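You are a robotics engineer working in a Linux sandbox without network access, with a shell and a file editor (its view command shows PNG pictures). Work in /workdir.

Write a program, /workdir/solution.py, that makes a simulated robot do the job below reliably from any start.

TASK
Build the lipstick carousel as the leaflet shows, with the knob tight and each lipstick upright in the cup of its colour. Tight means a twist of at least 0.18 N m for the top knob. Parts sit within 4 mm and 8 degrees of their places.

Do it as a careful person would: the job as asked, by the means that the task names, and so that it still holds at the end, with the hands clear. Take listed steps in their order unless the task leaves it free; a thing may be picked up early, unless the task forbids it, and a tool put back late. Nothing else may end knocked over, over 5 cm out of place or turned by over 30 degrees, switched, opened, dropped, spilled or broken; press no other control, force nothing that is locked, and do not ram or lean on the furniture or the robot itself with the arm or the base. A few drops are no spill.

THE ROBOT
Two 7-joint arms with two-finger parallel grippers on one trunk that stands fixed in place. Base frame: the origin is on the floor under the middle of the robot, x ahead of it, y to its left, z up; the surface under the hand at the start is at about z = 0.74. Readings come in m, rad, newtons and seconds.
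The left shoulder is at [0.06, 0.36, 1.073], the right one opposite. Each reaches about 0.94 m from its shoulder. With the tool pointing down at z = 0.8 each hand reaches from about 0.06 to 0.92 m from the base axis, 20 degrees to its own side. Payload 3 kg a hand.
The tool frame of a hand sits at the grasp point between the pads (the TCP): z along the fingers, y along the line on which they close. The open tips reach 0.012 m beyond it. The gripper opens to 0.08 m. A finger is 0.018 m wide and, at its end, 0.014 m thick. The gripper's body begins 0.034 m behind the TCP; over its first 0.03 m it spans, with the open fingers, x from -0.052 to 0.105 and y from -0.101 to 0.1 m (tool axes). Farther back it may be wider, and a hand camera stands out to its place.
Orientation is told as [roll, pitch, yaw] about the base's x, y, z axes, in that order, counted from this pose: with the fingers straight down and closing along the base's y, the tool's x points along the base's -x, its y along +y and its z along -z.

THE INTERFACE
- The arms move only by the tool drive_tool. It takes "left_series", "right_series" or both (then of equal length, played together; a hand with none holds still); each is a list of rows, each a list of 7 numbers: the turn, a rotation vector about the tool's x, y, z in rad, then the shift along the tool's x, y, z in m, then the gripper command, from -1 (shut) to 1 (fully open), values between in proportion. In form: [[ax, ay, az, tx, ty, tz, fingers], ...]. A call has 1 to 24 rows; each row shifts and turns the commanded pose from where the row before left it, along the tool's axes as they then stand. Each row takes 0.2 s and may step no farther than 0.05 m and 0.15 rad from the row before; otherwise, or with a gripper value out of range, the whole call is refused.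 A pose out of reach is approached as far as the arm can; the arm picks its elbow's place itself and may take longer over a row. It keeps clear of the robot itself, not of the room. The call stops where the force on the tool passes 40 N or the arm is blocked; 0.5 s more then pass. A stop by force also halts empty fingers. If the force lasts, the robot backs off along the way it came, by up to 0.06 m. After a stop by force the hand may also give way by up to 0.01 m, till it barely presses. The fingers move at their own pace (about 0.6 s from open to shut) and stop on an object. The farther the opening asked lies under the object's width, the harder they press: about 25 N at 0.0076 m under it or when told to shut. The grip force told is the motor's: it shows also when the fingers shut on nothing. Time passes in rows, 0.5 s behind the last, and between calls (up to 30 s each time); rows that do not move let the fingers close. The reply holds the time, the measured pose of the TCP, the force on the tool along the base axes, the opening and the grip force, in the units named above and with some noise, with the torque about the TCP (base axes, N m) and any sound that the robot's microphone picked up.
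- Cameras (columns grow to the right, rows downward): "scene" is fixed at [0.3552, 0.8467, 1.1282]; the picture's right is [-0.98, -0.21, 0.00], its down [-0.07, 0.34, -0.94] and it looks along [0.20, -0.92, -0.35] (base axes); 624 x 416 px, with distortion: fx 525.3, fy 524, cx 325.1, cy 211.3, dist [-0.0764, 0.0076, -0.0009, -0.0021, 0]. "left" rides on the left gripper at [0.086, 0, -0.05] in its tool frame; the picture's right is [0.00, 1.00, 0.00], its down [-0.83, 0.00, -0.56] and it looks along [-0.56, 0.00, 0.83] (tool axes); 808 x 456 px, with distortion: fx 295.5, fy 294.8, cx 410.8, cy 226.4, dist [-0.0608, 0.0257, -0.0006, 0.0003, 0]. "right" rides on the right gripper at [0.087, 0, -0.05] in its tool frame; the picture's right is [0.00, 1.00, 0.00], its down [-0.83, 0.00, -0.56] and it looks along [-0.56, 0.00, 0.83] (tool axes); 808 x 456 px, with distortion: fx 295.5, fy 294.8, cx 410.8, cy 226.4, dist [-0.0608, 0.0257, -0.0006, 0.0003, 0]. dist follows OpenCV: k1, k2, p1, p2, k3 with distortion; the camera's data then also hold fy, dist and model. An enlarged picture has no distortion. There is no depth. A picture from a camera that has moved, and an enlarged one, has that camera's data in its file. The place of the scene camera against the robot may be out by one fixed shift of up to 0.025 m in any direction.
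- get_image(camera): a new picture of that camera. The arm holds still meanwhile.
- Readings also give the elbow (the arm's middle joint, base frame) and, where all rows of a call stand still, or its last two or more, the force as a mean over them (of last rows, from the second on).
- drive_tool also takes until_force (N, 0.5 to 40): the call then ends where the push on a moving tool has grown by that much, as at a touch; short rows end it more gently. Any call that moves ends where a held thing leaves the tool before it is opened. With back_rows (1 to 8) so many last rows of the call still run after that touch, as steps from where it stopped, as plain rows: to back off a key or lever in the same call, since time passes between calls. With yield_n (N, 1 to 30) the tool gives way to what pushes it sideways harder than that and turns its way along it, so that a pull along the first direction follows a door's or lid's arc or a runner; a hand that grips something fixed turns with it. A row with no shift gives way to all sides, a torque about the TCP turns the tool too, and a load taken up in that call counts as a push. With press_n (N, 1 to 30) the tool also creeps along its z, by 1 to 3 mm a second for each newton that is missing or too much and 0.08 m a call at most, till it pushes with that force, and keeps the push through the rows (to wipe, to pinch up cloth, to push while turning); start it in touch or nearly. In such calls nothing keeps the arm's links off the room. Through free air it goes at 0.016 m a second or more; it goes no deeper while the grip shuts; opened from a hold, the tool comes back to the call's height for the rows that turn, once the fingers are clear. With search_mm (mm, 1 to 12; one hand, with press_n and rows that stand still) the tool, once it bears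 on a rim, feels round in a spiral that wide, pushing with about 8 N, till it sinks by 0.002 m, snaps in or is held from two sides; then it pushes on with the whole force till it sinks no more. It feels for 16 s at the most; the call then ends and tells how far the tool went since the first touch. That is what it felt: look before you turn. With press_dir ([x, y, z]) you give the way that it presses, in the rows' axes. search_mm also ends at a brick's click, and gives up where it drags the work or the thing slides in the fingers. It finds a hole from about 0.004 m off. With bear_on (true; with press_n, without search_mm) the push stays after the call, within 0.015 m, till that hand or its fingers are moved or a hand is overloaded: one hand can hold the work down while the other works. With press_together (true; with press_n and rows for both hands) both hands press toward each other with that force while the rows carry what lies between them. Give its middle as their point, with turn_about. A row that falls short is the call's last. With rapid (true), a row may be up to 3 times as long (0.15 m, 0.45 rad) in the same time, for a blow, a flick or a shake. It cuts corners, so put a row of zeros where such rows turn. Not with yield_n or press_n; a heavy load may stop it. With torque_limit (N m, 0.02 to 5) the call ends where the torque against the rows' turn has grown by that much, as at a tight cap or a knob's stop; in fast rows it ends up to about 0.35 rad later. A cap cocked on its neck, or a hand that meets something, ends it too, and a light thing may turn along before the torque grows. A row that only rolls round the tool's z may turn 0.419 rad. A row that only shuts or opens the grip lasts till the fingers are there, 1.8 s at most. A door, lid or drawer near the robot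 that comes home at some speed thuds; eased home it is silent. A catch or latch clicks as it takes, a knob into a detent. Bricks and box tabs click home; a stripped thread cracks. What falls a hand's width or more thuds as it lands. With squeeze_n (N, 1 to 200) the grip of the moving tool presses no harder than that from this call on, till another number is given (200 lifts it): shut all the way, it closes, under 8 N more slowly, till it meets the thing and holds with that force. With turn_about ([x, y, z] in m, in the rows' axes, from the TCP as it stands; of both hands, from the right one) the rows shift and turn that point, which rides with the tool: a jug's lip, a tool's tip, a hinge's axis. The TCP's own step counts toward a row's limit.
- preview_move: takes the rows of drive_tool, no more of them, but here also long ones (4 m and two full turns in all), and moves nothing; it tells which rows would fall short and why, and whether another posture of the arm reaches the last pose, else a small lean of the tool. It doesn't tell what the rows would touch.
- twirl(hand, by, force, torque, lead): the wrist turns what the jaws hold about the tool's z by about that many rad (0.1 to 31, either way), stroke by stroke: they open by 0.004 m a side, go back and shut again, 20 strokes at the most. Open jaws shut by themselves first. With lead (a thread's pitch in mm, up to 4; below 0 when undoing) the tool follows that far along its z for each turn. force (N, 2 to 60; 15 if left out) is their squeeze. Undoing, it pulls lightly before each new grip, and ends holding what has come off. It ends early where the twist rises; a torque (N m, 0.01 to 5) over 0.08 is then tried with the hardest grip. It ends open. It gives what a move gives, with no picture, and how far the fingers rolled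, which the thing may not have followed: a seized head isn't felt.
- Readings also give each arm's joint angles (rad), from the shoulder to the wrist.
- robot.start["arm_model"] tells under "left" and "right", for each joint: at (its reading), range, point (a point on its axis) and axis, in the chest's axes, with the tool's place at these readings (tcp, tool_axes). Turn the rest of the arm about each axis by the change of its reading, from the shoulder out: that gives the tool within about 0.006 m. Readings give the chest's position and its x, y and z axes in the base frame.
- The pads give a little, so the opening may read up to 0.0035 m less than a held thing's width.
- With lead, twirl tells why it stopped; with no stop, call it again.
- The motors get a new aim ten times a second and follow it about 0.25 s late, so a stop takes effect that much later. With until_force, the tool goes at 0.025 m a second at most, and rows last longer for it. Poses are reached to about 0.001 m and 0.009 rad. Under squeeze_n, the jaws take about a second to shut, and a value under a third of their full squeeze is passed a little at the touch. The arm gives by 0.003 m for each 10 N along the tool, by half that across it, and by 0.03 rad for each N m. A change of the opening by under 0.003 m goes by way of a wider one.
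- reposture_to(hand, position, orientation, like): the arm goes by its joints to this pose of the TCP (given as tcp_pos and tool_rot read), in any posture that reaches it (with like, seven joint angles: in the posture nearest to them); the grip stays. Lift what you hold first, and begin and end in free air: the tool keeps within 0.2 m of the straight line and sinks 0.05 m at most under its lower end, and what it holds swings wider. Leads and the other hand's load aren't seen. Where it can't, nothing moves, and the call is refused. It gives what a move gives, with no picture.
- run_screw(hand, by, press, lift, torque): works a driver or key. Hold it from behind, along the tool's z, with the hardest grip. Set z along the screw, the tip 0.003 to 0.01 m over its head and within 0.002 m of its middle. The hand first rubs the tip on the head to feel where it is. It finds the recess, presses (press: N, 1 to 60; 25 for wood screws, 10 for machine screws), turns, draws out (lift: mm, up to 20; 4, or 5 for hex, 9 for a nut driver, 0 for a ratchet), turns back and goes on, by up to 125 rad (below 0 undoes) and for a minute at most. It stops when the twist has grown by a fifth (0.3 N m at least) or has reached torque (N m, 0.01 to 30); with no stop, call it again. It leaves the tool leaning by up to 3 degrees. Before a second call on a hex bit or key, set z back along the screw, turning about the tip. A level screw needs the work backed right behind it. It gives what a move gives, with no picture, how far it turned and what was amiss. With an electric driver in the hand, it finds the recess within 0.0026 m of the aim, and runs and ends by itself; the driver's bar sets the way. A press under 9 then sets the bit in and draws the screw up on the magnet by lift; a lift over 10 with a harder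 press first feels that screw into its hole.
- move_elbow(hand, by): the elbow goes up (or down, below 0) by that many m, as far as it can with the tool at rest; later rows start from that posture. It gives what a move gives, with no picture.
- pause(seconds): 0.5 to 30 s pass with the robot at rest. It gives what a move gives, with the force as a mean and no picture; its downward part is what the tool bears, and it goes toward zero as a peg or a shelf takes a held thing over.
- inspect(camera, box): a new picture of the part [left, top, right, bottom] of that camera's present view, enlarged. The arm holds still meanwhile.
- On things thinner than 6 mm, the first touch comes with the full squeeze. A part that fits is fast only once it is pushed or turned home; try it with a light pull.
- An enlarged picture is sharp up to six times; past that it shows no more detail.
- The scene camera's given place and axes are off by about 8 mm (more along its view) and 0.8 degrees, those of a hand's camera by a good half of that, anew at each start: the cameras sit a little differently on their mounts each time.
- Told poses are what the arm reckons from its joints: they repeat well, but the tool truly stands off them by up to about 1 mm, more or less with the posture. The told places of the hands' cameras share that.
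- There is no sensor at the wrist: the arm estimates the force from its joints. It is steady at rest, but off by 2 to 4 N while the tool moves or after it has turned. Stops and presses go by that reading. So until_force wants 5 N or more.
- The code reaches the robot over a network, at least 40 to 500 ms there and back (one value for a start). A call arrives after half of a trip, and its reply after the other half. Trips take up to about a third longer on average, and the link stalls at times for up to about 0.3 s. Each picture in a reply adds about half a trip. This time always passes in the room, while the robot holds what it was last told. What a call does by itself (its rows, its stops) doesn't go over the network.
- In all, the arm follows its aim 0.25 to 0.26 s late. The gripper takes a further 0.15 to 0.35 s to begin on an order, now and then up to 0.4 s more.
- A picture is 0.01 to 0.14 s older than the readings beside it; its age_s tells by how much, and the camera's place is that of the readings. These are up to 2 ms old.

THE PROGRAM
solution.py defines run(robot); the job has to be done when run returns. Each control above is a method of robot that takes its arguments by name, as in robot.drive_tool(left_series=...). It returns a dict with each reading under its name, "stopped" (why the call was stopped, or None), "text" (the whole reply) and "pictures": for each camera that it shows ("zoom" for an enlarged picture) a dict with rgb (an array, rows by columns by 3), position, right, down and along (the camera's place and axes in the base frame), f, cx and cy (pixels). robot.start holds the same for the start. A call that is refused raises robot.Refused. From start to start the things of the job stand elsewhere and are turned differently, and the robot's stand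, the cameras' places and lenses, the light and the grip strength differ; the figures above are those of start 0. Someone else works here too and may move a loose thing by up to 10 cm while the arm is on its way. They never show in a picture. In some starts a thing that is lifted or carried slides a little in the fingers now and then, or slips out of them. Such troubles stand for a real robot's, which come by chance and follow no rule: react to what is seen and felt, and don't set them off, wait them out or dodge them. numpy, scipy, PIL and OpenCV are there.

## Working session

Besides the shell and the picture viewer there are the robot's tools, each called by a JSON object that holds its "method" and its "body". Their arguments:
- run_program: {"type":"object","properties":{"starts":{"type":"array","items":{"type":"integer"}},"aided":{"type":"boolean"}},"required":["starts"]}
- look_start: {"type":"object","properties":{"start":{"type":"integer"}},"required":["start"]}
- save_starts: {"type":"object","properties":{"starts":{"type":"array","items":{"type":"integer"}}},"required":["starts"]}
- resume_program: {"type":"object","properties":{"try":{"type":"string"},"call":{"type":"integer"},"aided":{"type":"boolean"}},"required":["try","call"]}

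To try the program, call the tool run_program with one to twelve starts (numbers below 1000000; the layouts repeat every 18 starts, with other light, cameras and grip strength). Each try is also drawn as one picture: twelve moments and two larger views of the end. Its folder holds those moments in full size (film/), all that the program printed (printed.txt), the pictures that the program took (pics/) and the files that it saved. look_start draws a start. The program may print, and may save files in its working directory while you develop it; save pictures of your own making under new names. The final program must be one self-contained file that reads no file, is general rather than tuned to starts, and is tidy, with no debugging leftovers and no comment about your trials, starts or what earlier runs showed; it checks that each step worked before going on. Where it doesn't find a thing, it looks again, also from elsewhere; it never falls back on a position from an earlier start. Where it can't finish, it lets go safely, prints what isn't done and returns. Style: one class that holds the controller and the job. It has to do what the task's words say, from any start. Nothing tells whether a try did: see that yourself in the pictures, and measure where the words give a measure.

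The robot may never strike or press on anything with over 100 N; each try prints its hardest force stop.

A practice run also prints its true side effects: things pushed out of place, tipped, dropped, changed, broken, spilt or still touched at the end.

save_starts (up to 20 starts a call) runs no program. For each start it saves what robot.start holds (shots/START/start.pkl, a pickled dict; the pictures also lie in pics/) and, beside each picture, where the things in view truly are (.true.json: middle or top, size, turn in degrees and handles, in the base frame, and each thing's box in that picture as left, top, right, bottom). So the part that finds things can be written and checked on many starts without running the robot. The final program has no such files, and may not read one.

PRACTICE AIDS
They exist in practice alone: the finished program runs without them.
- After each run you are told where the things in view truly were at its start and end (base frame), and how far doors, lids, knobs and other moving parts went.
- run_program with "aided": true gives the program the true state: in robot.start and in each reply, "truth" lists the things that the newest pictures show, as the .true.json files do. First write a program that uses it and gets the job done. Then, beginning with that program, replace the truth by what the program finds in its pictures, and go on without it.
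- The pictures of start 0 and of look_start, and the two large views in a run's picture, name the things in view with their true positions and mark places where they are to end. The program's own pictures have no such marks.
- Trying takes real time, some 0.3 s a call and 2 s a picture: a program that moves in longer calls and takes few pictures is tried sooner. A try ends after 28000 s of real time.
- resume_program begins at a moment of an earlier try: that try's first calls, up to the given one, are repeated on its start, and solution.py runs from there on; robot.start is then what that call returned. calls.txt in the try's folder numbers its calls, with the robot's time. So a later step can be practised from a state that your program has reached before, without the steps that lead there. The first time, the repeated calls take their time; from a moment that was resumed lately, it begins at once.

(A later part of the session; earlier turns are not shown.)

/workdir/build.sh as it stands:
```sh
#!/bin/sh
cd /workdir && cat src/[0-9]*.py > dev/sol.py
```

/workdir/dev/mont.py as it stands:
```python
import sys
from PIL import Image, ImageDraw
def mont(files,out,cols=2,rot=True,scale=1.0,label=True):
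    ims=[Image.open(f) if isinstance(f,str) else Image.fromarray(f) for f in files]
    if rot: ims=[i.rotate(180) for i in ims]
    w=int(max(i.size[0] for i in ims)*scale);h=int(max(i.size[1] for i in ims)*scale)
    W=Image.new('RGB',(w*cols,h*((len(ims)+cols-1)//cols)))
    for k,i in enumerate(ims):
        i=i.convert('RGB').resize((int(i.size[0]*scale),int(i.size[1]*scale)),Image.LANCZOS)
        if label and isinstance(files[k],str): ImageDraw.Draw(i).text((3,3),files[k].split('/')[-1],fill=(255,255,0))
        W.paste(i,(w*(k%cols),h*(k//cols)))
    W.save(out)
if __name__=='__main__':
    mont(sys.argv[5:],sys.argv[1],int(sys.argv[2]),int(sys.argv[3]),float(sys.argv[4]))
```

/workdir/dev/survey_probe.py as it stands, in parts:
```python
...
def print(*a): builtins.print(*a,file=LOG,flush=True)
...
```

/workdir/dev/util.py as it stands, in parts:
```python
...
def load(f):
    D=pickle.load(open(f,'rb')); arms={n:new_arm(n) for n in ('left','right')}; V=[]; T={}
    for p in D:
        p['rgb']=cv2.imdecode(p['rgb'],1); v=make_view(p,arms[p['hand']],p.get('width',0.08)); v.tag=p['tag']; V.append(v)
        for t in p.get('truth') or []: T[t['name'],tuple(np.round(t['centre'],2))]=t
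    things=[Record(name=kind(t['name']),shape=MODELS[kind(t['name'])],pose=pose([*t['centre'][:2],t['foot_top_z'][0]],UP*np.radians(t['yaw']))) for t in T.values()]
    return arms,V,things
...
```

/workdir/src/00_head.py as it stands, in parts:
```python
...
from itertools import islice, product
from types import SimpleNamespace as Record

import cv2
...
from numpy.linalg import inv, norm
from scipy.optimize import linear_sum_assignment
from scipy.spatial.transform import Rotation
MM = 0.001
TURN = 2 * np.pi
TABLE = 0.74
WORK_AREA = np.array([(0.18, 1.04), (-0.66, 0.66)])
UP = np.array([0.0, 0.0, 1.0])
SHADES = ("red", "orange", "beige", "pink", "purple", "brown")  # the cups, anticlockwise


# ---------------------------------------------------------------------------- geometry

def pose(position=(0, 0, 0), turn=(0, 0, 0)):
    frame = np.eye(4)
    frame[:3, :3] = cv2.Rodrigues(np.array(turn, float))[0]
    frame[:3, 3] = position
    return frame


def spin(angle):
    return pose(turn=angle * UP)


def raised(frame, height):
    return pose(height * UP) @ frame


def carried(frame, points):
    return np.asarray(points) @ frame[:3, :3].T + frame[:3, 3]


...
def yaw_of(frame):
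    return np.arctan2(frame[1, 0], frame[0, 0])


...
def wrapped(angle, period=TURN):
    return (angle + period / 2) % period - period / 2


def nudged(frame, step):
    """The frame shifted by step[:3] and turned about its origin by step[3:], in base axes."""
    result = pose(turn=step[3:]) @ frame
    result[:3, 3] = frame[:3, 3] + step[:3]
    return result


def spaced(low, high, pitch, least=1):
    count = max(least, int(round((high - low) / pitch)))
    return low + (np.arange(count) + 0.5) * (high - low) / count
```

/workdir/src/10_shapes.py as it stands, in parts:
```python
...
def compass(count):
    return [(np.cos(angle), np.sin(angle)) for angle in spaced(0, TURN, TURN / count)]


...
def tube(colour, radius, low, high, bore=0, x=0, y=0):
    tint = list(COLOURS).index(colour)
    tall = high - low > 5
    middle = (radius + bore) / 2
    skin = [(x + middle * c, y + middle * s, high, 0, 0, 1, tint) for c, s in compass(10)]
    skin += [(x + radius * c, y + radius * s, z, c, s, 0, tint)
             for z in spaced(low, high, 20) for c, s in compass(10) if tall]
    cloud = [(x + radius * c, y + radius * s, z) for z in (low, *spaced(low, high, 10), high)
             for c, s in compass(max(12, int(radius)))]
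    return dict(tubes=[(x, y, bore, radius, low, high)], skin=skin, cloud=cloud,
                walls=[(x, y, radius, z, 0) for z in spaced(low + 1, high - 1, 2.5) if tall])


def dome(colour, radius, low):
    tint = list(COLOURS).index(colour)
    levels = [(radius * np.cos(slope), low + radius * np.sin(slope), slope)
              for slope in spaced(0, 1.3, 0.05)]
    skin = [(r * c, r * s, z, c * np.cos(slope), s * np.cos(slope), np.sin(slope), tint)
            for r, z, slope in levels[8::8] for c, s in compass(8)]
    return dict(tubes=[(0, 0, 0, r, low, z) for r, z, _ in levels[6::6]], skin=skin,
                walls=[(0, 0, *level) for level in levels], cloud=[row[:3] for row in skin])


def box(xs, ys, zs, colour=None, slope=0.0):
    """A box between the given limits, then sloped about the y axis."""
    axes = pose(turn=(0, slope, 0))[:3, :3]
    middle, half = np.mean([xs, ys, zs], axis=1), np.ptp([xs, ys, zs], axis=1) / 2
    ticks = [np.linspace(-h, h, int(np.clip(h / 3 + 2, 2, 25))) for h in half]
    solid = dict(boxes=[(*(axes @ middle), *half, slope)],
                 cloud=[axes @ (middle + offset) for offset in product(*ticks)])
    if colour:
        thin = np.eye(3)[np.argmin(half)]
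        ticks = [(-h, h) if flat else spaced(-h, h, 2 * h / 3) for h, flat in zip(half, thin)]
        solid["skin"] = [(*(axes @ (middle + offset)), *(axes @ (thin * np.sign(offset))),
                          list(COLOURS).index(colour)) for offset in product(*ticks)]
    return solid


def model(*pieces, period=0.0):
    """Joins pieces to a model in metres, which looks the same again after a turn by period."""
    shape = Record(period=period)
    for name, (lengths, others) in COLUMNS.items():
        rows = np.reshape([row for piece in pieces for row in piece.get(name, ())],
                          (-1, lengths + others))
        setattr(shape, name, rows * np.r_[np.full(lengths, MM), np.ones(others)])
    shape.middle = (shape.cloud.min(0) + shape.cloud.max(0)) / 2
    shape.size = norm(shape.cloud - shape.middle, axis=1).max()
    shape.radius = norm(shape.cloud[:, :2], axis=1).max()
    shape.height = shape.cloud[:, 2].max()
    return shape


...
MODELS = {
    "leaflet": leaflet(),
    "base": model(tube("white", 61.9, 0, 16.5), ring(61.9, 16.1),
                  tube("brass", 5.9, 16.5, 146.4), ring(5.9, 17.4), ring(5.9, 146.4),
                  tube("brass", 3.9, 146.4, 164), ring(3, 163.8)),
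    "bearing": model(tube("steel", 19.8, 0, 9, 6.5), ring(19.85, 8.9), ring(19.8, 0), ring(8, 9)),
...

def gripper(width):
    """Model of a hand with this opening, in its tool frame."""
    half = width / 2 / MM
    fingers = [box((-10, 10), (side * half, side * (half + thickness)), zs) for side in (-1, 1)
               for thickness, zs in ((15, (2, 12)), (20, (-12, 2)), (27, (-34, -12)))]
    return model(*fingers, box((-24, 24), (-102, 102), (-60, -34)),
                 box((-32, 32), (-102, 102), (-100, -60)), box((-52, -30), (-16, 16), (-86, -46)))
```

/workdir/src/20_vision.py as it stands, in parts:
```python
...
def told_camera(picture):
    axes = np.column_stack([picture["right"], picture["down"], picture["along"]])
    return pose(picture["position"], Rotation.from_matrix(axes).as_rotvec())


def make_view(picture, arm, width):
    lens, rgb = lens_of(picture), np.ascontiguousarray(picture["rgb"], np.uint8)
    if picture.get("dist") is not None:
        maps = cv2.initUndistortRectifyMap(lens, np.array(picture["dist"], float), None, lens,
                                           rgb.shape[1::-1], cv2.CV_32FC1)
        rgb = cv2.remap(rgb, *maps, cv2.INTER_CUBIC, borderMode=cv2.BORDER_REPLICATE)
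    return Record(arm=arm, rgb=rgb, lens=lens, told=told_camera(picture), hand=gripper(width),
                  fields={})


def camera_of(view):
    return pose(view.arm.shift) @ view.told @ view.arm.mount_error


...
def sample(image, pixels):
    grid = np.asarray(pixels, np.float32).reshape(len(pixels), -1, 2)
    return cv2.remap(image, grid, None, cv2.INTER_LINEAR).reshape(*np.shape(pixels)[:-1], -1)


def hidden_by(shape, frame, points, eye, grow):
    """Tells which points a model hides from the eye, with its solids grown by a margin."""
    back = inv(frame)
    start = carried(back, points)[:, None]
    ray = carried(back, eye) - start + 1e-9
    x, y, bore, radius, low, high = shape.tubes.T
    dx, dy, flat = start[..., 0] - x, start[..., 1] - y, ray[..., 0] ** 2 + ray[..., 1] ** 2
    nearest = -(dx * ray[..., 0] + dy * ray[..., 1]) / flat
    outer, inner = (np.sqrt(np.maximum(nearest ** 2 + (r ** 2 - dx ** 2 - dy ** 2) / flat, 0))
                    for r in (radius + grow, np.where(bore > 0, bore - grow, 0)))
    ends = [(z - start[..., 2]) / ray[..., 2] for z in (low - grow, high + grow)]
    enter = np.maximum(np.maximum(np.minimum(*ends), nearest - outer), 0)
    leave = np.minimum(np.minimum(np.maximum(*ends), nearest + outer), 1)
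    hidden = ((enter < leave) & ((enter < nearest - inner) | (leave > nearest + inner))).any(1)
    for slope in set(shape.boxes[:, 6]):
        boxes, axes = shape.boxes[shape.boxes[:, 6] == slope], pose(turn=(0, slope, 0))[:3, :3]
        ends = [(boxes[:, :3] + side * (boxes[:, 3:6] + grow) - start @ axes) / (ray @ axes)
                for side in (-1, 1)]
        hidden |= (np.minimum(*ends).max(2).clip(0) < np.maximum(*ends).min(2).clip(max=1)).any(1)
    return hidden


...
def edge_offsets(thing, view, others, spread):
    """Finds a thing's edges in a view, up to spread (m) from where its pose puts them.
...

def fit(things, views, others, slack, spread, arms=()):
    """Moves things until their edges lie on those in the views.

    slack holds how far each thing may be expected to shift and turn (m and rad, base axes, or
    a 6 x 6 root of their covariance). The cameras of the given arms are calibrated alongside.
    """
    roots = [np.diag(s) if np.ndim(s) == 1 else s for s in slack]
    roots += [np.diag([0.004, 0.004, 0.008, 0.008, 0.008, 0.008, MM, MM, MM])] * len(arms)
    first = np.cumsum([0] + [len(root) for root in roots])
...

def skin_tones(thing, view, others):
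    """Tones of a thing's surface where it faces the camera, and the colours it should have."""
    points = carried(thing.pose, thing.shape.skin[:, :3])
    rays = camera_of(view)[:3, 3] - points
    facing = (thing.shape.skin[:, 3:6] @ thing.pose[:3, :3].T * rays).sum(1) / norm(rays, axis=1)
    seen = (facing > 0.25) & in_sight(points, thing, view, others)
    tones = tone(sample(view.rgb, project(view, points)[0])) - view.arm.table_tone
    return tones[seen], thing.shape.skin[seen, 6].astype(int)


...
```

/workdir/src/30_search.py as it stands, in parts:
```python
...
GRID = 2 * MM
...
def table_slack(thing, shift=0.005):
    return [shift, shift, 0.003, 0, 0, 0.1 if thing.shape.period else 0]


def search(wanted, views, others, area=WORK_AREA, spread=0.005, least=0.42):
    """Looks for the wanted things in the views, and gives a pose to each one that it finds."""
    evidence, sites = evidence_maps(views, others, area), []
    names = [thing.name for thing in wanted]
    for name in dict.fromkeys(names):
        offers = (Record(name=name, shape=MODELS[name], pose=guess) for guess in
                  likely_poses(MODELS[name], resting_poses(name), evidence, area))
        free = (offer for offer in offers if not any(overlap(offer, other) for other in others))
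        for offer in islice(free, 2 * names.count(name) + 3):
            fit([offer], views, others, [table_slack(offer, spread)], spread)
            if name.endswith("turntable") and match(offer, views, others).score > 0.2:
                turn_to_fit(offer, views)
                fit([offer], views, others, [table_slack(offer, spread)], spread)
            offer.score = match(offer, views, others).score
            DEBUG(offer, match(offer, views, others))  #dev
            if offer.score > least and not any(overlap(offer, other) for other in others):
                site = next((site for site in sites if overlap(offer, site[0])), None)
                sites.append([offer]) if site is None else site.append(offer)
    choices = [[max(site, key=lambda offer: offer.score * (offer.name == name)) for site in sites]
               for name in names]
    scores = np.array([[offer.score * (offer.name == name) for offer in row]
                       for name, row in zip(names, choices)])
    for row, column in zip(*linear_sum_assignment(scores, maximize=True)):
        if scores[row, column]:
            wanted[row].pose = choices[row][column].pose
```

View /workdir/my/a.png

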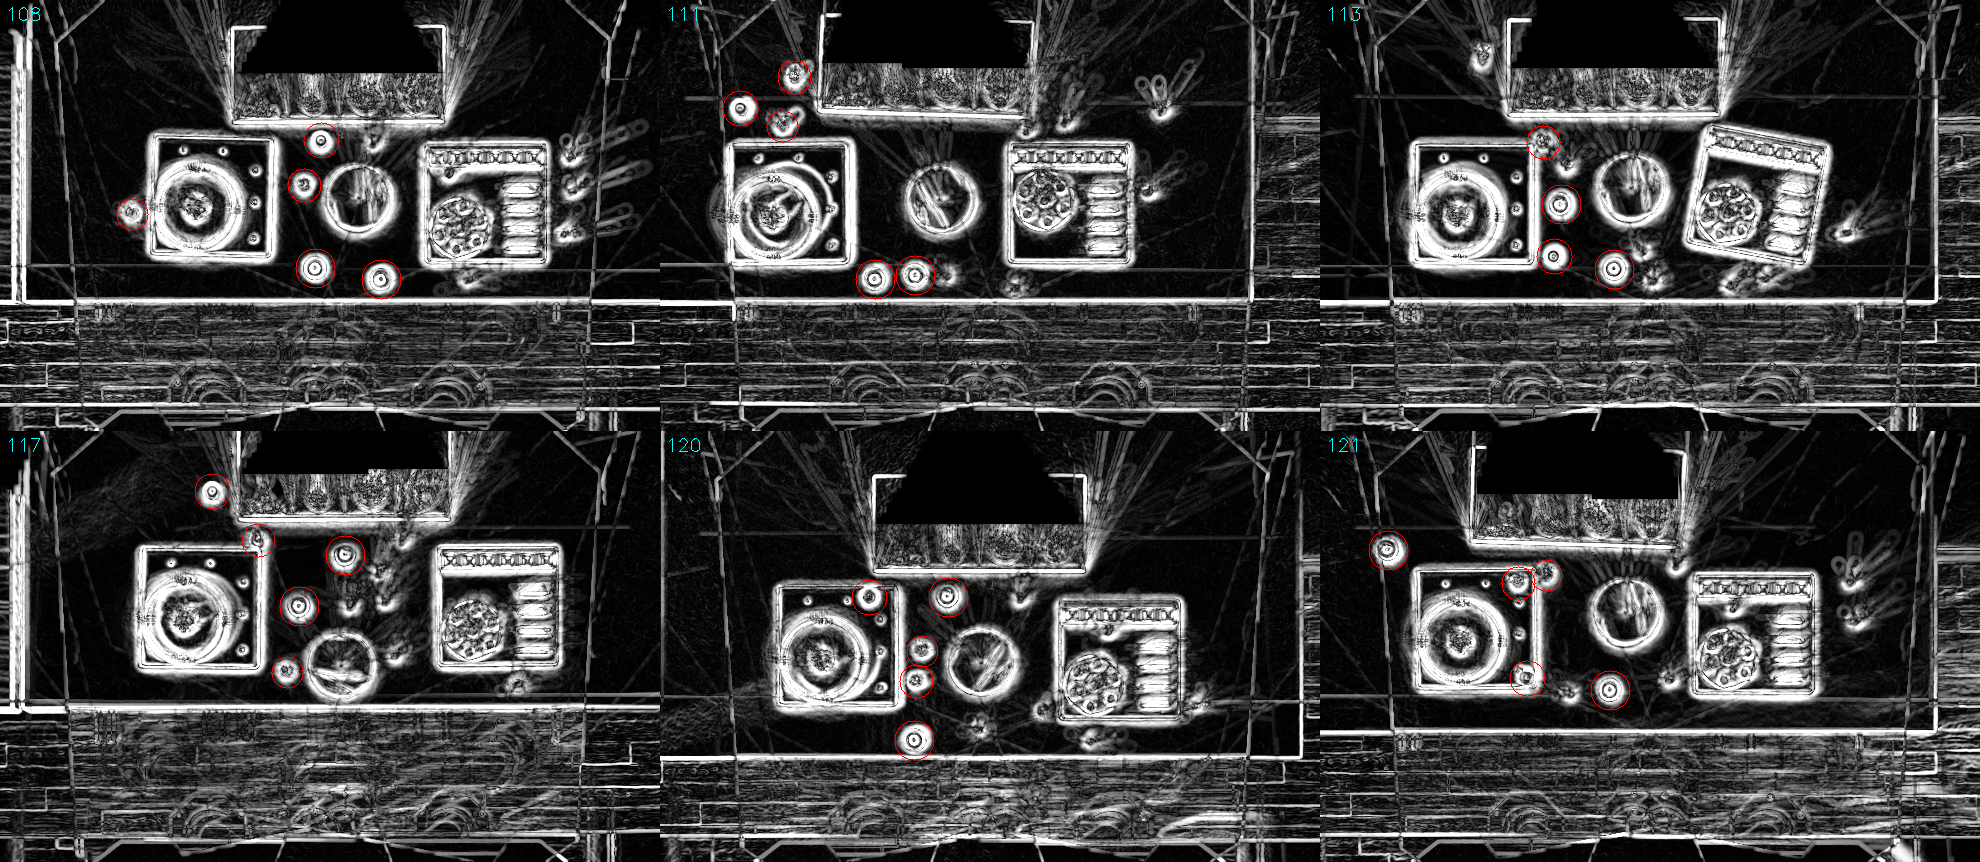

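```bash
cd /workdir && df -h . | tail -1; du -sh runs; python3 - <<'EOF'
import pickle,numpy as np
d=pickle.load(open('shots/0/start.pkl','rb'))
print(list(d))
for h in ('left','right'):
    m=d['arm_model'][h]; print(h,{k:v for k,v in m.items() if k!='joints'})
    for j in m.get('joints',[]): print(j)
EOF
ls runs/009_start18 runs/009_start18/pics runs/009_start18/film | head -60; head -c 1500 runs/009_start18/calls.txt; tail -c 1500 runs/009_start18/printed.txt; python3 dev/mont.py my/a.png 3 0 1.0 runs/011_start113/film/0[2-7]*.png 2>&1 | tail -1; ls runs/011_start113/film
```

```text
/dev/vda        252G  2.0G   80G   3% /
461M	runs
['stopped', 'text', 't', 'left_tcp_pos', 'left_tool_rot', 'left_force', 'left_wrist_torque', 'left_grip_width', 'left_grip_force', 'left_joint angles', 'left_elbow', 'right_tcp_pos', 'right_tool_rot', 'right_force', 'right_wrist_torque', 'right_grip_width', 'right_grip_force', 'right_joint angles', 'right_elbow', 'chest position', 'chest axes', 'pictures', 'arm_model']
left {'at': [0.23387, -0.02827, 0.08221, 2.25898, 0.00314, 0.91036, 0.31451], 'range': [[-2.86234, 2.86234], [-1.72788, 1.72788], [-2.86234, 2.86234], [0.10472, 3.03687], [-2.86234, 2.86234], [-0.57596, 3.12414], [-3.64774, 2.07694]], 'point': [[0.06, 0.36, 0.0], [0.06, 0.36, 0.0], [0.0513, 0.3621, 0.3159], [0.1297, 0.3364, 0.3182], [0.4662, 0.2268, 0.1479], [0.4662, 0.2268, 0.1479], [0.55, 0.1996, 0.041]], 'axis': [[0.0, 0.0, -1.0], [0.2317, 0.9728, 0.0], [0.0275, -0.0066, -0.9996], [0.3107, 0.9505, 0.0023], [-0.7513, 0.2441, 0.6131], [0.3089, 0.9511, -0.0001], [-0.0004, 0.0002, 1.0]], 'slides': [False, False, False, False, False, False, False], 'tcp': [0.55, 0.1996, -0.059], 'tool_axes': [[-1.0, -0.0005, -0.0004], [-0.0005, 1.0, -0.0002], [0.0004, -0.0002, -1.0]]}
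right {'at': [0.06528, -0.37385, 0.08395, 2.65971, 0.04014, 0.85626, 0.11624], 'range': [[-2.86234, 2.86234], [-1.72788, 1.72788], [-2.86234, 2.86234], [0.10472, 3.03687], [-2.86234, 2.86234], [-0.57596, 3.12414], [-3.64774, 2.07694]], 'point': [[0.06, -0.36, 0.0], [0.06, -0.36, 0.0], [-0.0552, -0.3675, 0.2942], [0.0207, -0.3556, 0.3242], [0.3619, -0.3123, 0.1344], [0.3619, -0.3123, 0.1344], [0.4491, -0.302, 0.0273]], 'axis': [[0.0, 0.0, 1.0], [-0.0652, 0.9979, 0.0], [-0.3645, -0.0238, 0.9309], [-0.1428, 0.9893, -0.0306], [0.7494, 0.0879, -0.6562], [-0.1167, 0.9932, -0.0003], [-0.0011, -0.0004, -1.0]], 'slides': [False, False, False, False, False, False, False], 'tcp': [0.449, -0.3021, -0.0727], 'tool_axes': [[-1.0, -0.0007, 0.0012], [-0.0007, 1.0, -0.0004], [-0.0011, -0.0004, -1.0]]}
runs/009_start18:
calls.txt
film
film.png
log.txt
pics
printed.txt
solution.py

runs/009_start18/film:
00_148s.png
01_157s.png
02_167s.png
03_167s.png
04_236s.png
05_300s.png
06_363s.png
07_430s.png
08_454s.png
09_454s.png
10_479s.png
11_493s.png

runs/009_start18/pics:
149_zoom.json
149_zoom.png
163_zoom.json
163_zoom.png
170_zoom.json
170_zoom.png
175_zoom.json
175_zoom.png
180_zoom.json
180_zoom.png
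185_zoom.json
185_zoom.png
186_zoom.json
186_zoom.png
198_zoom.json
198_zoom.png
1 2.2 s drive_tool
2 3.7 s drive_tool
3 5.7 s drive_tool
4 7.9 s drive_tool
5 9.5 s drive_tool
6 11.5 s drive_tool
7 13.2 s drive_tool
8 15.2 s drive_tool
9 16.8 s drive_tool
10 17.9 s drive_tool
11 18.0 s inspect
12 20.0 s drive_tool
13 21.6 s drive_tool
14 23.3 s pause
15 24.3 s drive_tool
16 24.5 s inspect
17 26.8 s drive_tool
18 28.2 s drive_tool
19 29.8 s drive_tool
20 31.8 s drive_tool
21 33.7 s drive_tool
22 35.4 s drive_tool
23 37.6 s drive_tool
24 38.6 s drive_tool
25 38.8 s inspect
26 43.7 s drive_tool
27 45.1 s drive_tool
28 46.8 s pause
29 48.0 s drive_tool
30 48.2 s inspect
31 51.1 s drive_tool
32 52.4 s drive_tool
33 54.0 s drive_tool
34 56.0 s drive_tool
35 58.0 s drive_tool
36 59.6 s drive_tool
37 62.5 s drive_tool
38 63.5 s drive_tool
39 63.7 s inspect
40 67.4 s drive_tool
41 68.9 s drive_tool
42 70.5 s pause
43 71.8 s drive_tool
44 71.9 s inspect
45 73.5 s drive_tool
46 74.9 s drive_tool
47 76.5 s drive_tool
48 78.6 s drive_tool
49 80.2 s drive_tool
50 82.1 s drive_tool
51 83.5 s drive_tool
52 84.6 s drive_tool
53 84.7 s inspect
54 87.6 s drive_tool
55 88.9 s drive_tool
56 90.5 s pause
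57 91.6 s drive_tool
58 91.7 s inspect
59 93.7 s drive_tool
60 95.2 s drive_tool
61 96.6 s drive_tool
62 98.3 s drive_tool
63 99.7 s drive_tool
64 101.0 s drive_tool
65 104.0 s drive_tool
66 105.6 s drive_tool
67 105.7 s inspect
68 108.9 s drive_tool
69 110.5 s drive_tool
70 112.2 s pause
71 113.2 s drive_tool
72 113.4 s inspect
73 114.9 s drive_tool
74 116.4 s drive_tool
75 100_0s.png
01_7s.png
02_7s.png
03_13s.png
04_13s.png
05_19s.png
06_19s.png
07_26s.png
08_26s.png
09_34s.png
10_34s.png
11_37s.png
```

```bash
cd /workdir && python3 dev/mont.py my/a.png 3 0 1.0 runs/011_start113/film/0[1357]*.png runs/009_start18/film/0[05]*.png; python3 -c "
from PIL import Image; print(Image.open('my/a.png').size)"
```

```text
(1920, 800)
```

View /workdir/my/a.png

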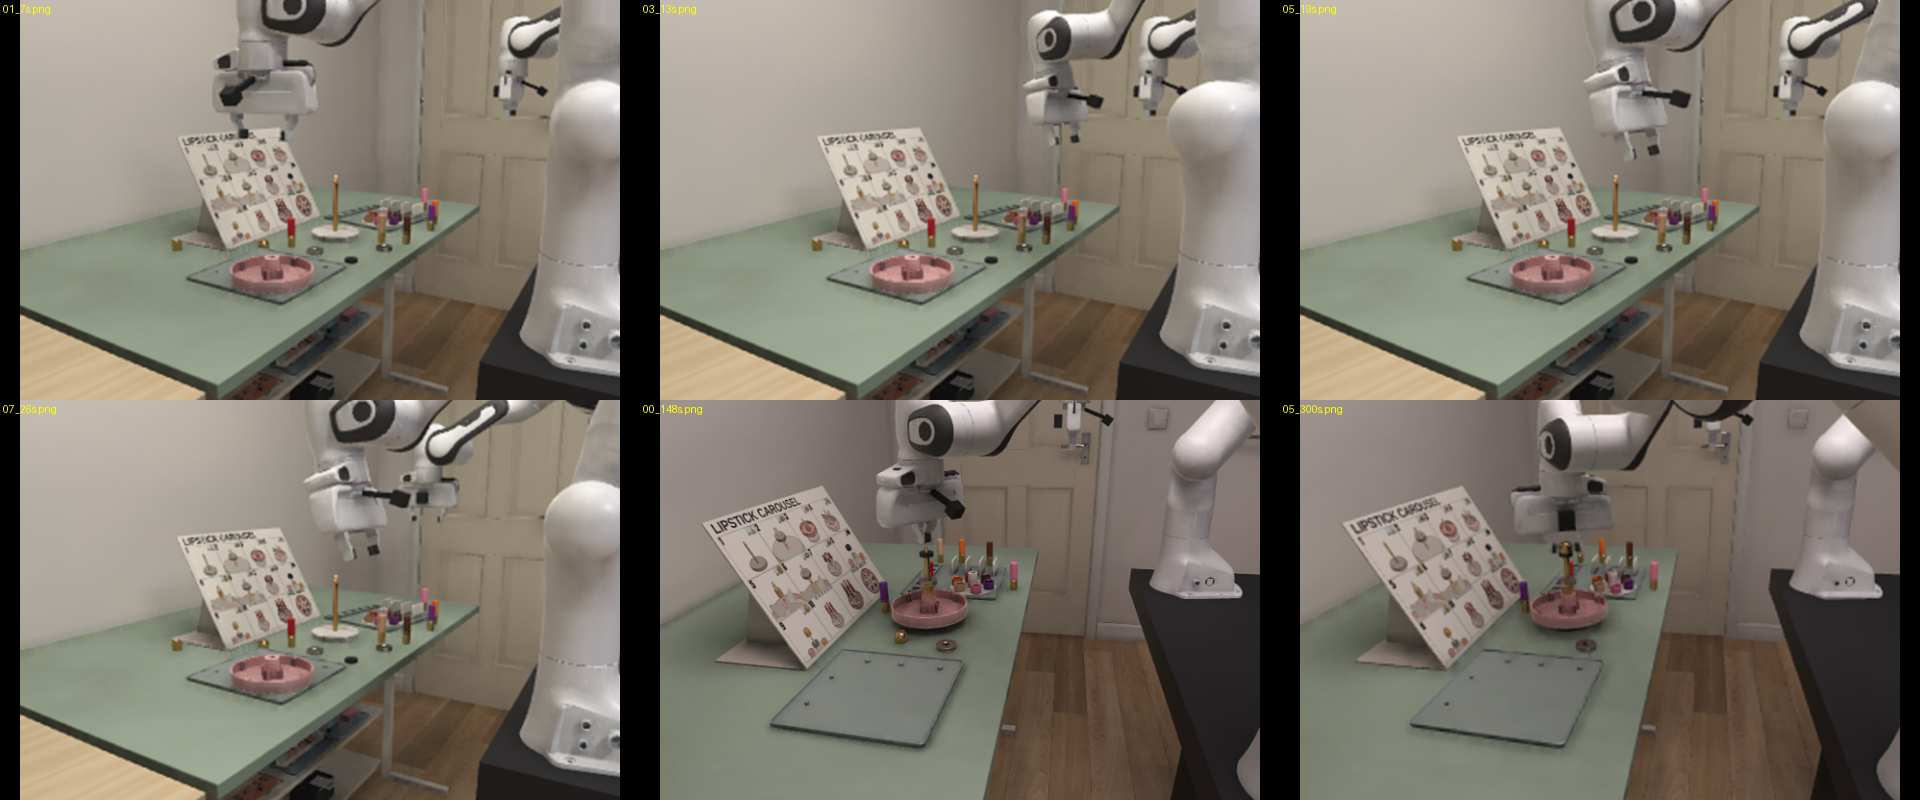

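```bash
cd /workdir && git init -q 2>/dev/null; printf 'runs\nshots\npics\nmy\nstart0\n__pycache__\n' > .gitignore; git add -A >/dev/null 2>&1; git commit -qm vision 2>&1 | tail -1; cp -r src dev/src_v1
python3 - <<'EOF'
import re
p='src/10_shapes.py'; s=open(p).read()
s=s.replace('''    cloud = [(x + radius * c, y + radius * s, z) for z in (low, *spaced(low, high, 10), high)
             for c, s in compass(max(12, int(radius)))]
''','''    profile = [(radius, z) for z in (low, *spaced(low, high, 3), high)]
    profile += [(r, high) for r in spaced(bore, radius, 3)]
    cloud = [(x + r * c, y + r * s, z) for r, z in profile for c, s in compass(4 * int(r / 2 + 2))]
''')
s=s.replace('''    ticks = [np.linspace(-h, h, int(np.clip(h / 3 + 2, 2, 25))) for h in half]
    solid = dict(boxes=[(*(axes @ middle), *half, slope)],
                 cloud=[axes @ (middle + offset) for offset in product(*ticks)])
''','''    grid = np.stack(np.meshgrid(*(np.linspace(-h, h, int(h / 2 + 2)) for h in half)), -1)
    solid = dict(boxes=[(*(axes @ middle), *half, slope)],
                 cloud=(middle + grid[(abs(grid) == half).any(-1)]) @ axes.T)
''')
s=s.replace('''        rows = np.reshape([row for piece in pieces for row in piece.get(name, ())],
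                          (-1, lengths + others))
''','''        rows = np.vstack([np.reshape(piece.get(name, ()), (-1, lengths + others))
                          for piece in pieces])
''')
s=s.replace('''                walls=[(0, 0, *level) for level in levels], cloud=[row[:3] for row in skin])''',
'''                walls=[(0, 0, *level) for level in levels],
                cloud=[(r * c, r * s, z) for r, z, _ in levels[::5] for c, s in compass(24)])''')
s=s[:s.index('def gripper(width)')]+'''@cache
def gripper(opening, margin=0):
    """Model of a hand in its tool frame, grown by a margin except at its pads and tips (mm)."""
    fingers = [box((-half - margin, half + margin),
                   side * (opening / 2 + np.array([0, thickness + margin])), zs) for side in (-1, 1)
               for half, thickness, zs in ((9, 15, (2, 12)), (10, 20, (-12, 2)), (11, 27, (-34, -12)))]
    body = [[(-20, 20), (-102, 102), (-42, -34)], [(-25, 25), (-102, 102), (-66, -42)],
            [(-32, 32), (-102, 102), (-104, -66)], [(-52, -30), (-16, 16), (-86, -46)],
            [(30, 75), (-6, 6), (-100, -68)], [(72, 108), (-15, 15), (-84, -48)],
            [(-80, 48), (-80, 80), (-145, -104)]]
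    return model(*fingers, *(box(*np.add(limits, (-margin, margin))) for limits in body))


@cache
def wrist(side, margin=0):
    """Points on the housing of a wrist, in the frame that wrist_frame gives."""
    radius = 52 + 2 * margin
    return MM * np.array([(88 + radius * c, side * y, -208 + radius * s) for c, s in compass(48)
                          for y in spaced(-130 - 2 * margin, 55 + 2 * margin, 7)])


'''
open(p,'w').write(s)

p='src/20_vision.py'; s=open(p).read()
s=s.replace('''    return Record(arm=arm, rgb=rgb, lens=lens, told=told_camera(picture), hand=gripper(width),
                  fields={})''','''    return Record(arm=arm, rgb=rgb, lens=lens, told=told_camera(picture),
                  hand=gripper(round(width / MM)), fields={})''')
s=s.replace('''    ray = carried(back, eye) - start + 1e-9
''','''    ray = 0.8 * (carried(back, eye) - start) + 1e-9  # ends short of the camera's own housing
''')
a=s.index('def fit('); b=s.index('def skin_tones')
s=s[:a]+'''def fit(groups, views, others, spread, cameras=()):
    """Moves things until their edges lie on those in the views, from up to spread (m) away.

    Each group holds things that move alike, and their slack: how far they may be expected to
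    shift and turn (m and rad, base axes, or a 6 x 6 root of the covariance). Each item of
    cameras holds an arm to calibrate alongside, and the slack of its mount_error and shift.
    """
    roots = [np.diag(slack) if np.ndim(slack) == 1 else slack for _, slack in [*groups, *cameras]]
    shares = np.split(block_diag(*roots), np.cumsum([len(root) for root in roots]))
    things = {id(thing): thing for members, _ in groups for thing in members}.values()
    things = [(thing, thing.pose, sum(share for share, (members, _) in zip(shares, groups)
                                      if thing in members)) for thing in things]
    arms = [(arm, arm.mount_error, arm.shift, share)
            for (arm, _), share in zip(cameras, shares[len(groups):])]
    state = np.zeros(shares[0].shape[1])
    for width in [w for w in (spread, spread / 2.5) if w > 2.5 * MM] + [2 * MM, MM, 0.7 * MM]:
        blocks = []
        for (thing, _, share), view in product(things, views):
            seen = edge_offsets(thing, view, others, width)
            if seen is None:
                continue
            slopes = np.c_[seen.ways, np.cross(seen.points - thing.pose[:3, 3], seen.ways)] @ share
            for arm, _, _, share in arms:
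                if arm is view.arm:
                    axes, eye = camera_of(view)[:3, :3], camera_of(view)[:3, 3]
                    levers = np.cross(seen.points - eye, seen.ways)
                    slopes -= np.c_[seen.ways @ axes, levers @ axes, seen.ways] @ share
            blocks.append((slopes, seen.offset, seen.noise,
                           seen.weight / np.sqrt(len(seen.points))))
        if not blocks:
            return
        slopes, offset, noise, weight = (np.concatenate(column) for column in zip(*blocks))
        step = np.zeros(len(state))
        for tolerance in (width, width / 2, width / 4, 0):
            misfit = (offset - slopes @ step) / np.maximum(1.5 * noise, tolerance)
            weighted = slopes.T * (weight / noise ** 2 / (1 + misfit ** 2))
            step = np.linalg.solve(weighted @ slopes + np.eye(len(state)),
                                   weighted @ offset - state)
        state += step
        for thing, start, share in things:
            thing.pose = nudged(start, share @ state)
        for arm, mount_error, shift, share in arms:
            change = share @ state
            arm.mount_error = mount_error @ pose(change[:3], change[3:6])
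            arm.shift = shift + change[6:]


'''+s[b:]
s=s.replace('''    things = {id(thing): thing for members, _ in groups for thing in members}.values()
''','''    things = dict.fromkeys(thing for members, _ in groups for thing in members)
''')
open(p,'w').write(s)

p='src/30_search.py'; s=open(p).read()
s=s.replace('fit([offer], views, others, [table_slack(offer, spread)], spread)','fit([([offer], table_slack(offer, spread))], views, others, spread)')
open(p,'w').write(s)

p='src/00_head.py'; s=open(p).read()
s=s.replace('from types import SimpleNamespace as Record\n','')
s=s.replace('from scipy.optimize','from scipy.linalg import block_diag\nfrom scipy.optimize')
s=s.replace('''SHADES =''','''DOWN = np.diag([-1.0, 1.0, -1.0, 1.0])  # the tool with its fingers straight down
SHADES =''')
s=s.replace('''

# ---------------------------------------------------------------------------- geometry
''','''

class Record:
    """A bundle of named values."""

    def __init__(self, **values):
        vars(self).update(values)


# ---------------------------------------------------------------------------- geometry
''')
open(p,'w').write(s)
EOF
cat > src/35_plan.py <<'EOF'
# ---------------------------------------------------------------------------- planning

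CHART = np.array([(0.0, 1.25), (-0.85, 0.85)])
REACH = 0.712  # from the shoulder to the wrist
TWIST = 2.68  # of the last joint, either way from the middle of its range

# Where a part is gripped: how far off its middle, the fingertips' height on it, its width (mm).
GRIPS = {"bearing": (0, 1.5, 39.6), "large turntable": (0, 29, 30), "divider": (18, 23.5, 4),
         "sleeve": (0, 6, 23.6), "small turntable": (0, 26.5, 24), "washer": (0, 1.5, 29.6),
         "knob": (0, 2, 26), **{shade + " lipstick": (0, 55, 18.5) for shade in SHADES}}


def cells(points):
    limits = np.round(np.ptp(CHART, axis=1) / MM)
    return tuple(((points[:, :2] - CHART[:, 0]) / MM + 0.5).clip(0, limits).astype(int).T)


def relief(things, wide=False):
    """Map of the heights of the table and the things, which are a little or much widened."""
    heights = np.full(np.add(cells(CHART.T[1:]), 1).ravel(), TABLE - MM, np.float32)
    for thing in things:
        points = carried(thing.pose, thing.shape.cloud)
        np.maximum.at(heights, cells(points), points[:, 2])
    brush = np.ones((41, 41)) if wide else cv2.getStructuringElement(cv2.MORPH_ELLIPSE, (5, 5))
    return cv2.dilate(heights, np.uint8(brush))


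def wrist_frame(arm, position, axis):
    """The frame with this origin and z axis whose x axis points back along the forearm."""
    across = np.cross(axis, arm.shoulder - position)
    axes = np.c_[np.cross(across, axis), across, axis]
    return np.vstack([np.c_[axes / norm(axes, axis=0), position], (0, 0, 0, 1)])


def posture(arm, tool):
    """How far an arm is stretched and its last joint twisted for a pose of the tool."""
    frame = wrist_frame(arm, tool[:3, 3], tool[:3, 2])
    return (norm(carried(frame, (0.088, 0, -0.208)) - arm.shoulder),
            wrapped(yaw_of(inv(frame) @ tool) - arm.side * TURN / 8))


def between(arm, start, goal, share):
    """A pose on the way from start to goal, turned the way round that the wrist allows."""
    blend = (1 - share) * start + share * goal
    twist = (1 - share) * posture(arm, start)[1] + share * posture(arm, goal)[1]
    return wrist_frame(arm, blend[:3, 3], blend[:3, 2]) @ spin(twist + arm.side * TURN / 8)


def intrusion(heights, arm, tool, opening, margin=0, load=()):
    """How deep a hand, its wrist and its load reach into a relief; below 0 where they are clear."""
    points = np.vstack([
        carried(tool, np.vstack([gripper(round(opening / MM), margin).cloud, *load])),
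        carried(wrist_frame(arm, tool[:3, 3], tool[:3, 2]), wrist(arm.side, margin))])
    return (heights[cells(points)] - points[:, 2]).max()


def strain(arm, tool):
    """Cost of a pose for an arm, infinite where it is out of reach."""
    stretch, twist = posture(arm, tool)
    if stretch > REACH or abs(twist) > TWIST or tool[2, 2] > -0.55 or abs(tool[2, 1]) > 0.2:
        return np.inf
    return 80 * max(stretch - 0.69, 0) + 0.1 * abs(twist) + 3 * max(abs(twist) - 2.4, 0)


def crowding(heights, arm, tool, opening):
    """Cost of a pose by how near the hand comes to things, infinite where it meets one."""
    for margin, cost in ((12, 0), (6, 0.4), (3, 1.2), (0, 3)):
        if intrusion(heights, arm, tool, opening, margin) <= 0:
            return cost
    return np.inf


def clutter_cost(clutter, tool, opening):
    """Cost of fingertips that come down near the table where the pictures show a rim or a peg."""
    tips = carried(tool, [(x, side * (opening / 2 + y), 0.012) for side in (-1, 1)
                          for x in spaced(-0.014, 0.014, GRID) for y in spaced(0.002, 0.02, GRID)])
    edges = sample(clutter, (tips[:, :2] - WORK_AREA[:, 0]) / GRID)
    return 8 * np.mean(edges ** 2) * (tips[:, 2].min() < TABLE + 0.014)


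def grasps(thing):
    """Yields ways to grip a thing: a first cost, the tool's pose on the thing, the fingers'
    play at each side and how far the tool stands aside, so that one finger sweeps the thing in.
    """
    offset, tips, width = np.multiply(GRIPS[thing.name], MM)
    floor = carried(thing.pose, thing.shape.cloud)[:, 2].min()
    room = (0.08 - width) / 2
    styles = [(0, 7 * MM, 0), (0.7, 3.5 * MM, 0)]
    styles += [(3 + abs(share), room, share * (room - 3 * MM))
               for share in (-1, -0.5, 0.5, 1) if tips < 0.01]
    tilts = np.radians([0, 6, -6, 12, -12, 20, -20, 28, 35, 40, 45, 50, 55])
    for x, yaw, tilt in product({offset, -offset}, range(0, 360, 180 if offset else 10), tilts):
        drop = 0.012 * np.cos(tilt) + 0.009 * abs(np.sin(tilt))
        tool = (thing.pose @ pose((x, 0, tips + drop), np.radians(yaw) * UP)
                @ pose(turn=(0, tilt, 0)) @ DOWN)
        tool = raised(tool, max(floor + 1.5 * MM - carried(tool, PAD_CORNERS)[:, 2].min(), 0))
        for cost, play, aside in styles:
            yield cost + 5 * abs(tilt), inv(thing.pose) @ tool, play, aside


PAD_CORNERS = [(-0.009, 0, 0.012), (0.009, 0, 0.012)]


def release_opening(thing):
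    return (GRIPS[thing.name][2] + 7) * MM


def fall_height(heights, arm, tool, thing):
    """How far above its seat a thing has to be let go for the hand to keep clear."""
    opening = release_opening(thing)
    return max(intrusion(heights, arm, tool, opening) > 0 and
               intrusion(heights, arm, tool, opening, 3), 0)


def plan_setting(arm, thing, hold, places, heights):
    """The best of the places, and the pose in it, for a thing that is held like this."""
    best = Record(cost=np.inf)
    for place in places:
        for seat in place.seats:
            tool = place.carrier.pose @ seat @ hold
            # With its camera on its own side, a hand leaves the other hand a second view.
            cost = strain(arm, tool) + 0.4 * abs(wrapped(yaw_of(tool) - 2.2 * arm.side))
            if cost < best.cost:
                fall = fall_height(heights, arm, tool, thing)
                cost += (np.inf if fall > place.slide else 3 + 5 * fall if fall
                         else crowding(heights, arm, tool, release_opening(thing)))
            if cost < best.cost:
                best = Record(cost=cost, place=place, seat=seat)
    return best


def plan_transfer(arms, thing, places, others, clutter):
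    """Chooses the arm, the grip and the place for a thing; None where there is no way."""
    heights = relief([other for other in others if other is not thing])
    options = []
    for arm, (cost, hold, play, aside) in product(arms, grasps(thing)):
        approach = hold @ pose((0, aside, 0))
        tool = thing.pose @ approach
        cost += strain(arm, tool) + 6 * max(arm.side * (places[0].carrier.pose - tool)[1, 3], 0)
        cost += sum(4 * np.exp(-(norm(tool - failed) / 0.6) ** 2) for failed in thing.failed_grips)
        options.append(Record(cost=cost, arm=arm, hold=hold, approach=approach,
                              opening=GRIPS[thing.name][2] * MM + 2 * play))
    best, lowest = None, np.inf
    for option in sorted(options, key=lambda option: option.cost):
        if option.cost >= lowest:
            break
        tool = thing.pose @ option.approach
        option.cost += (clutter_cost(clutter, tool, option.opening)
                        + crowding(heights, option.arm, tool, option.opening))
        if option.cost < lowest:
            setting = plan_setting(option.arm, thing, option.hold, places, heights)
            if option.cost + setting.cost < lowest:
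                best, lowest = option, option.cost + setting.cost
                best.place, best.seat = setting.place, setting.seat
    return best


EOF
./build.sh; python3 -c "
import time; t=time.time(); import sys; sys.path.insert(0,'dev'); from sol import *; print(time.time()-t); print({n:len(m.cloud) for n,m in MODELS.items()}, len(gripper(50).cloud), len(wrist(1))); import numpy; print(numpy.__version__, cv2.__version__, sys.version)"
```

```text
bash: line 67: git: command not found
0.59684157371521
{'leaflet': 16264, 'base': 3300, 'bearing': 352, 'large turntable': 6152, 'divider': 462, 'sleeve': 300, 'small turntable': 3992, 'washer': 256, 'knob': 412, 'red lipstick': 760, 'orange lipstick': 760, 'beige lipstick': 760, 'pink lipstick': 760, 'purple lipstick': 760, 'brown lipstick': 760} 13638 1248
2.3.5 4.12.0 3.13.15 (main, Aug  5 2026, 12:25:43) [GCC 15.3.0]
```

```bash
cd /workdir && cut -c1-260 runs/009_start18/log.txt | tail -42; sed -n '/^def run/,$p' runs/009_start18/solution.py
```

```text
there t 435.3 [0.6353, -0.0568, 0.91] [-0.009, 0.004, 1.448] F [0.4, -5.5, -0.1] T [0.85, -0.14, -0.22] w 0.0452 0.1 
free+ [(-0.14, -0.7, 1.448, 0.909), (-0.17, -0.8, 1.448, 0.909), (-0.15, -0.7, 1.448, 0.909), (-0.14, -0.7, 1.448, 0.909)]
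 t 442.7 [0.6364, -0.0562, 0.909] [-0.007, 0.004, 1.448] F [1.2, -5.3, -0.7] T [0.83, 0.1, -0.14] w 0.0452 0.1 
free- [(-0.2, -1.3, 1.546, 0.9092), (-0.1, -1.2, 1.646, 0.9089), (-0.18, -1.8, 1.74, 0.9091), (-0.2, -2.0, 1.845, 0.909)]
 t 450.1 [0.6366, -0.0557, 0.909] [-0.005, 0.0, 1.845] F [1.0, -6.3, -2.0] T [0.82, -0.17, -0.2] w 0.0452 0.0 
shut t 451.6 [0.6359, -0.0559, 0.9089] [-0.007, 0.002, 1.845] F [0.7, -6.1, -2.2] T [0.8, -0.05, -0.18] w 0.0261 36.9 
[('carousel base', [0.635, -0.054, 0.822], -147.0, 0, [0.74, 0.904])]
held+ [(-0.08, -2.3, 1.789, 0.9088), (0.02, -2.1, 1.728, 0.9087), (-0.15, -2.4, 1.664, 0.9088), (0.12, -1.6, 1.605, 0.9088), (-0.02, -1.4, 1.548, 0.9088)]
 t 461.1 [0.6361, -0.0559, 0.9088] [-0.001, 0.003, 1.548] F [0.8, -4.7, -1.4] T [0.66, -0.15, -0.02] w 0.0259 35.2 
[('carousel base', [0.636, -0.053, 0.822], -155.0, 0, [0.74, 0.904])]
press8 [(-0.09, 7.7, 1.485, 0.9085), (-0.07, 7.9, 1.438, 0.9084), (-0.34, 6.7, 1.438, 0.9083), (-0.31, 6.7, 1.44, 0.9083)]
 t 466.1 [0.6359, -0.0564, 0.9083] [-0.007, 0.005, 1.44] F [2.4, -6.6, 6.7] T [0.82, 0.05, -0.31] w 0.0251 32.8 ['left hand out of reach, approached as far as the arm can: row 1 (row 1: joint 7 at its end (1 is at the shoulder); short by 0.0 m and 0.017 rad)']
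[('carousel base', [0.636, -0.053, 0.822], -154.0, 0, [0.74, 0.904])]
press15 [(-0.34, 6.8, 1.44, 0.9083), (-0.35, 7.0, 1.441, 0.9083), (-0.31, 7.1, 1.441, 0.9083), (-0.28, 7.0, 1.441, 0.9083)]
 t 469.7 [0.6359, -0.0564, 0.9083] [-0.007, 0.005, 1.441] F [2.4, -6.5, 7.0] T [0.75, 0.11, -0.28] w 0.0251 33.3 ['left hand out of reach, approached as far as the arm can: row 1 (row 1: joint 7 at its end (1 is at the shoulder); short by 0.0 m and 0.017 rad)'
[('carousel base', [0.636, -0.053, 0.822], -154.0, 0, [0.74, 0.904])]
press25 [(-0.28, 6.9, 1.441, 0.9083), (-0.28, 6.7, 1.441, 0.9082), (-0.26, 6.8, 1.441, 0.9082), (-0.28, 7.1, 1.441, 0.9082)]
 t 473.3 [0.6359, -0.0563, 0.9082] [-0.007, 0.005, 1.441] F [2.1, -6.1, 7.1] T [0.67, 0.07, -0.28] w 0.0251 33.9 ['left hand out of reach, approached as far as the arm can: row 1 (row 1: joint 7 at its end (1 is at the shoulder); short by 0.0 m and 0.017 rad)'
[('carousel base', [0.636, -0.053, 0.822], -154.0, 0, [0.74, 0.904])]
undo press15 [(-0.5, 14.7, 1.49, 0.908), (-0.53, 14.9, 1.548, 0.9078), (-0.52, 15.5, 1.609, 0.9078), (-0.58, 14.9, 1.67, 0.9078), (-0.49, 14.9, 1.731, 0.9078), (-0.38, 15.0, 1.793, 0.9078), (-0.43, 14.1, 1.85, 0.9078), (-0.28, 14.0, 1.913, 0.9078), (-0.18, 13.
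 t 492.2 [0.637, -0.0558, 0.9078] [-0.006, 0.009, 2.04] F [1.5, -4.0, 13.7] T [0.79, 0.14, -0.29] w 0.0259 35.9 
[('carousel base', [0.636, -0.053, 0.822], -153.0, 0, [0.74, 0.904])]
def run(robot):
    s=Q(robot); h='left'; B=np.array([0.6364,-0.0557])
    s.grip(h,0.045); s.go(h,[*B,0.95]); s.go(h,[*B,0.95],rpy(0,0,1.0)); s.go(h,[*B,0.909],tag='there')
    def turn(n,a,tag,rows=3,**k):
        out=[]
        for i in range(n):
            s.last=robot.drive_tool(left_series=[[0,0,a/rows,0,0,0,s.g[h]]]*rows+[[0,0,0,0,0,0,s.g[h]]]*3,**k)
            r=s.last; out.append((r['left_wrist_torque'][2],r['left_force'][2],r['left_tool_rot'][2],r['left_tcp_pos'][2]))
            if r['stopped'] or 'crack' in r['text']: s.show(h,'stop')
        print(tag,out); s.show(h,'')
    turn(4,0.1,'free+'); turn(4,-0.1,'free-')
    s.grip(h,0,'shut',squeeze_n=200); s.truth('xx')
    turn(5,0.06,'held+'); s.truth('xx')
    turn(4,0.06,'press8',press_n=8); s.truth('xx')
    turn(4,0.06,'press15',press_n=15); s.truth('xx')
    turn(4,0.06,'press25',press_n=25); s.truth('xx')
    s.zoom(h,[300,200,520,400])
    turn(10,-0.06,'undo press15',press_n=15); s.truth('xx')
```

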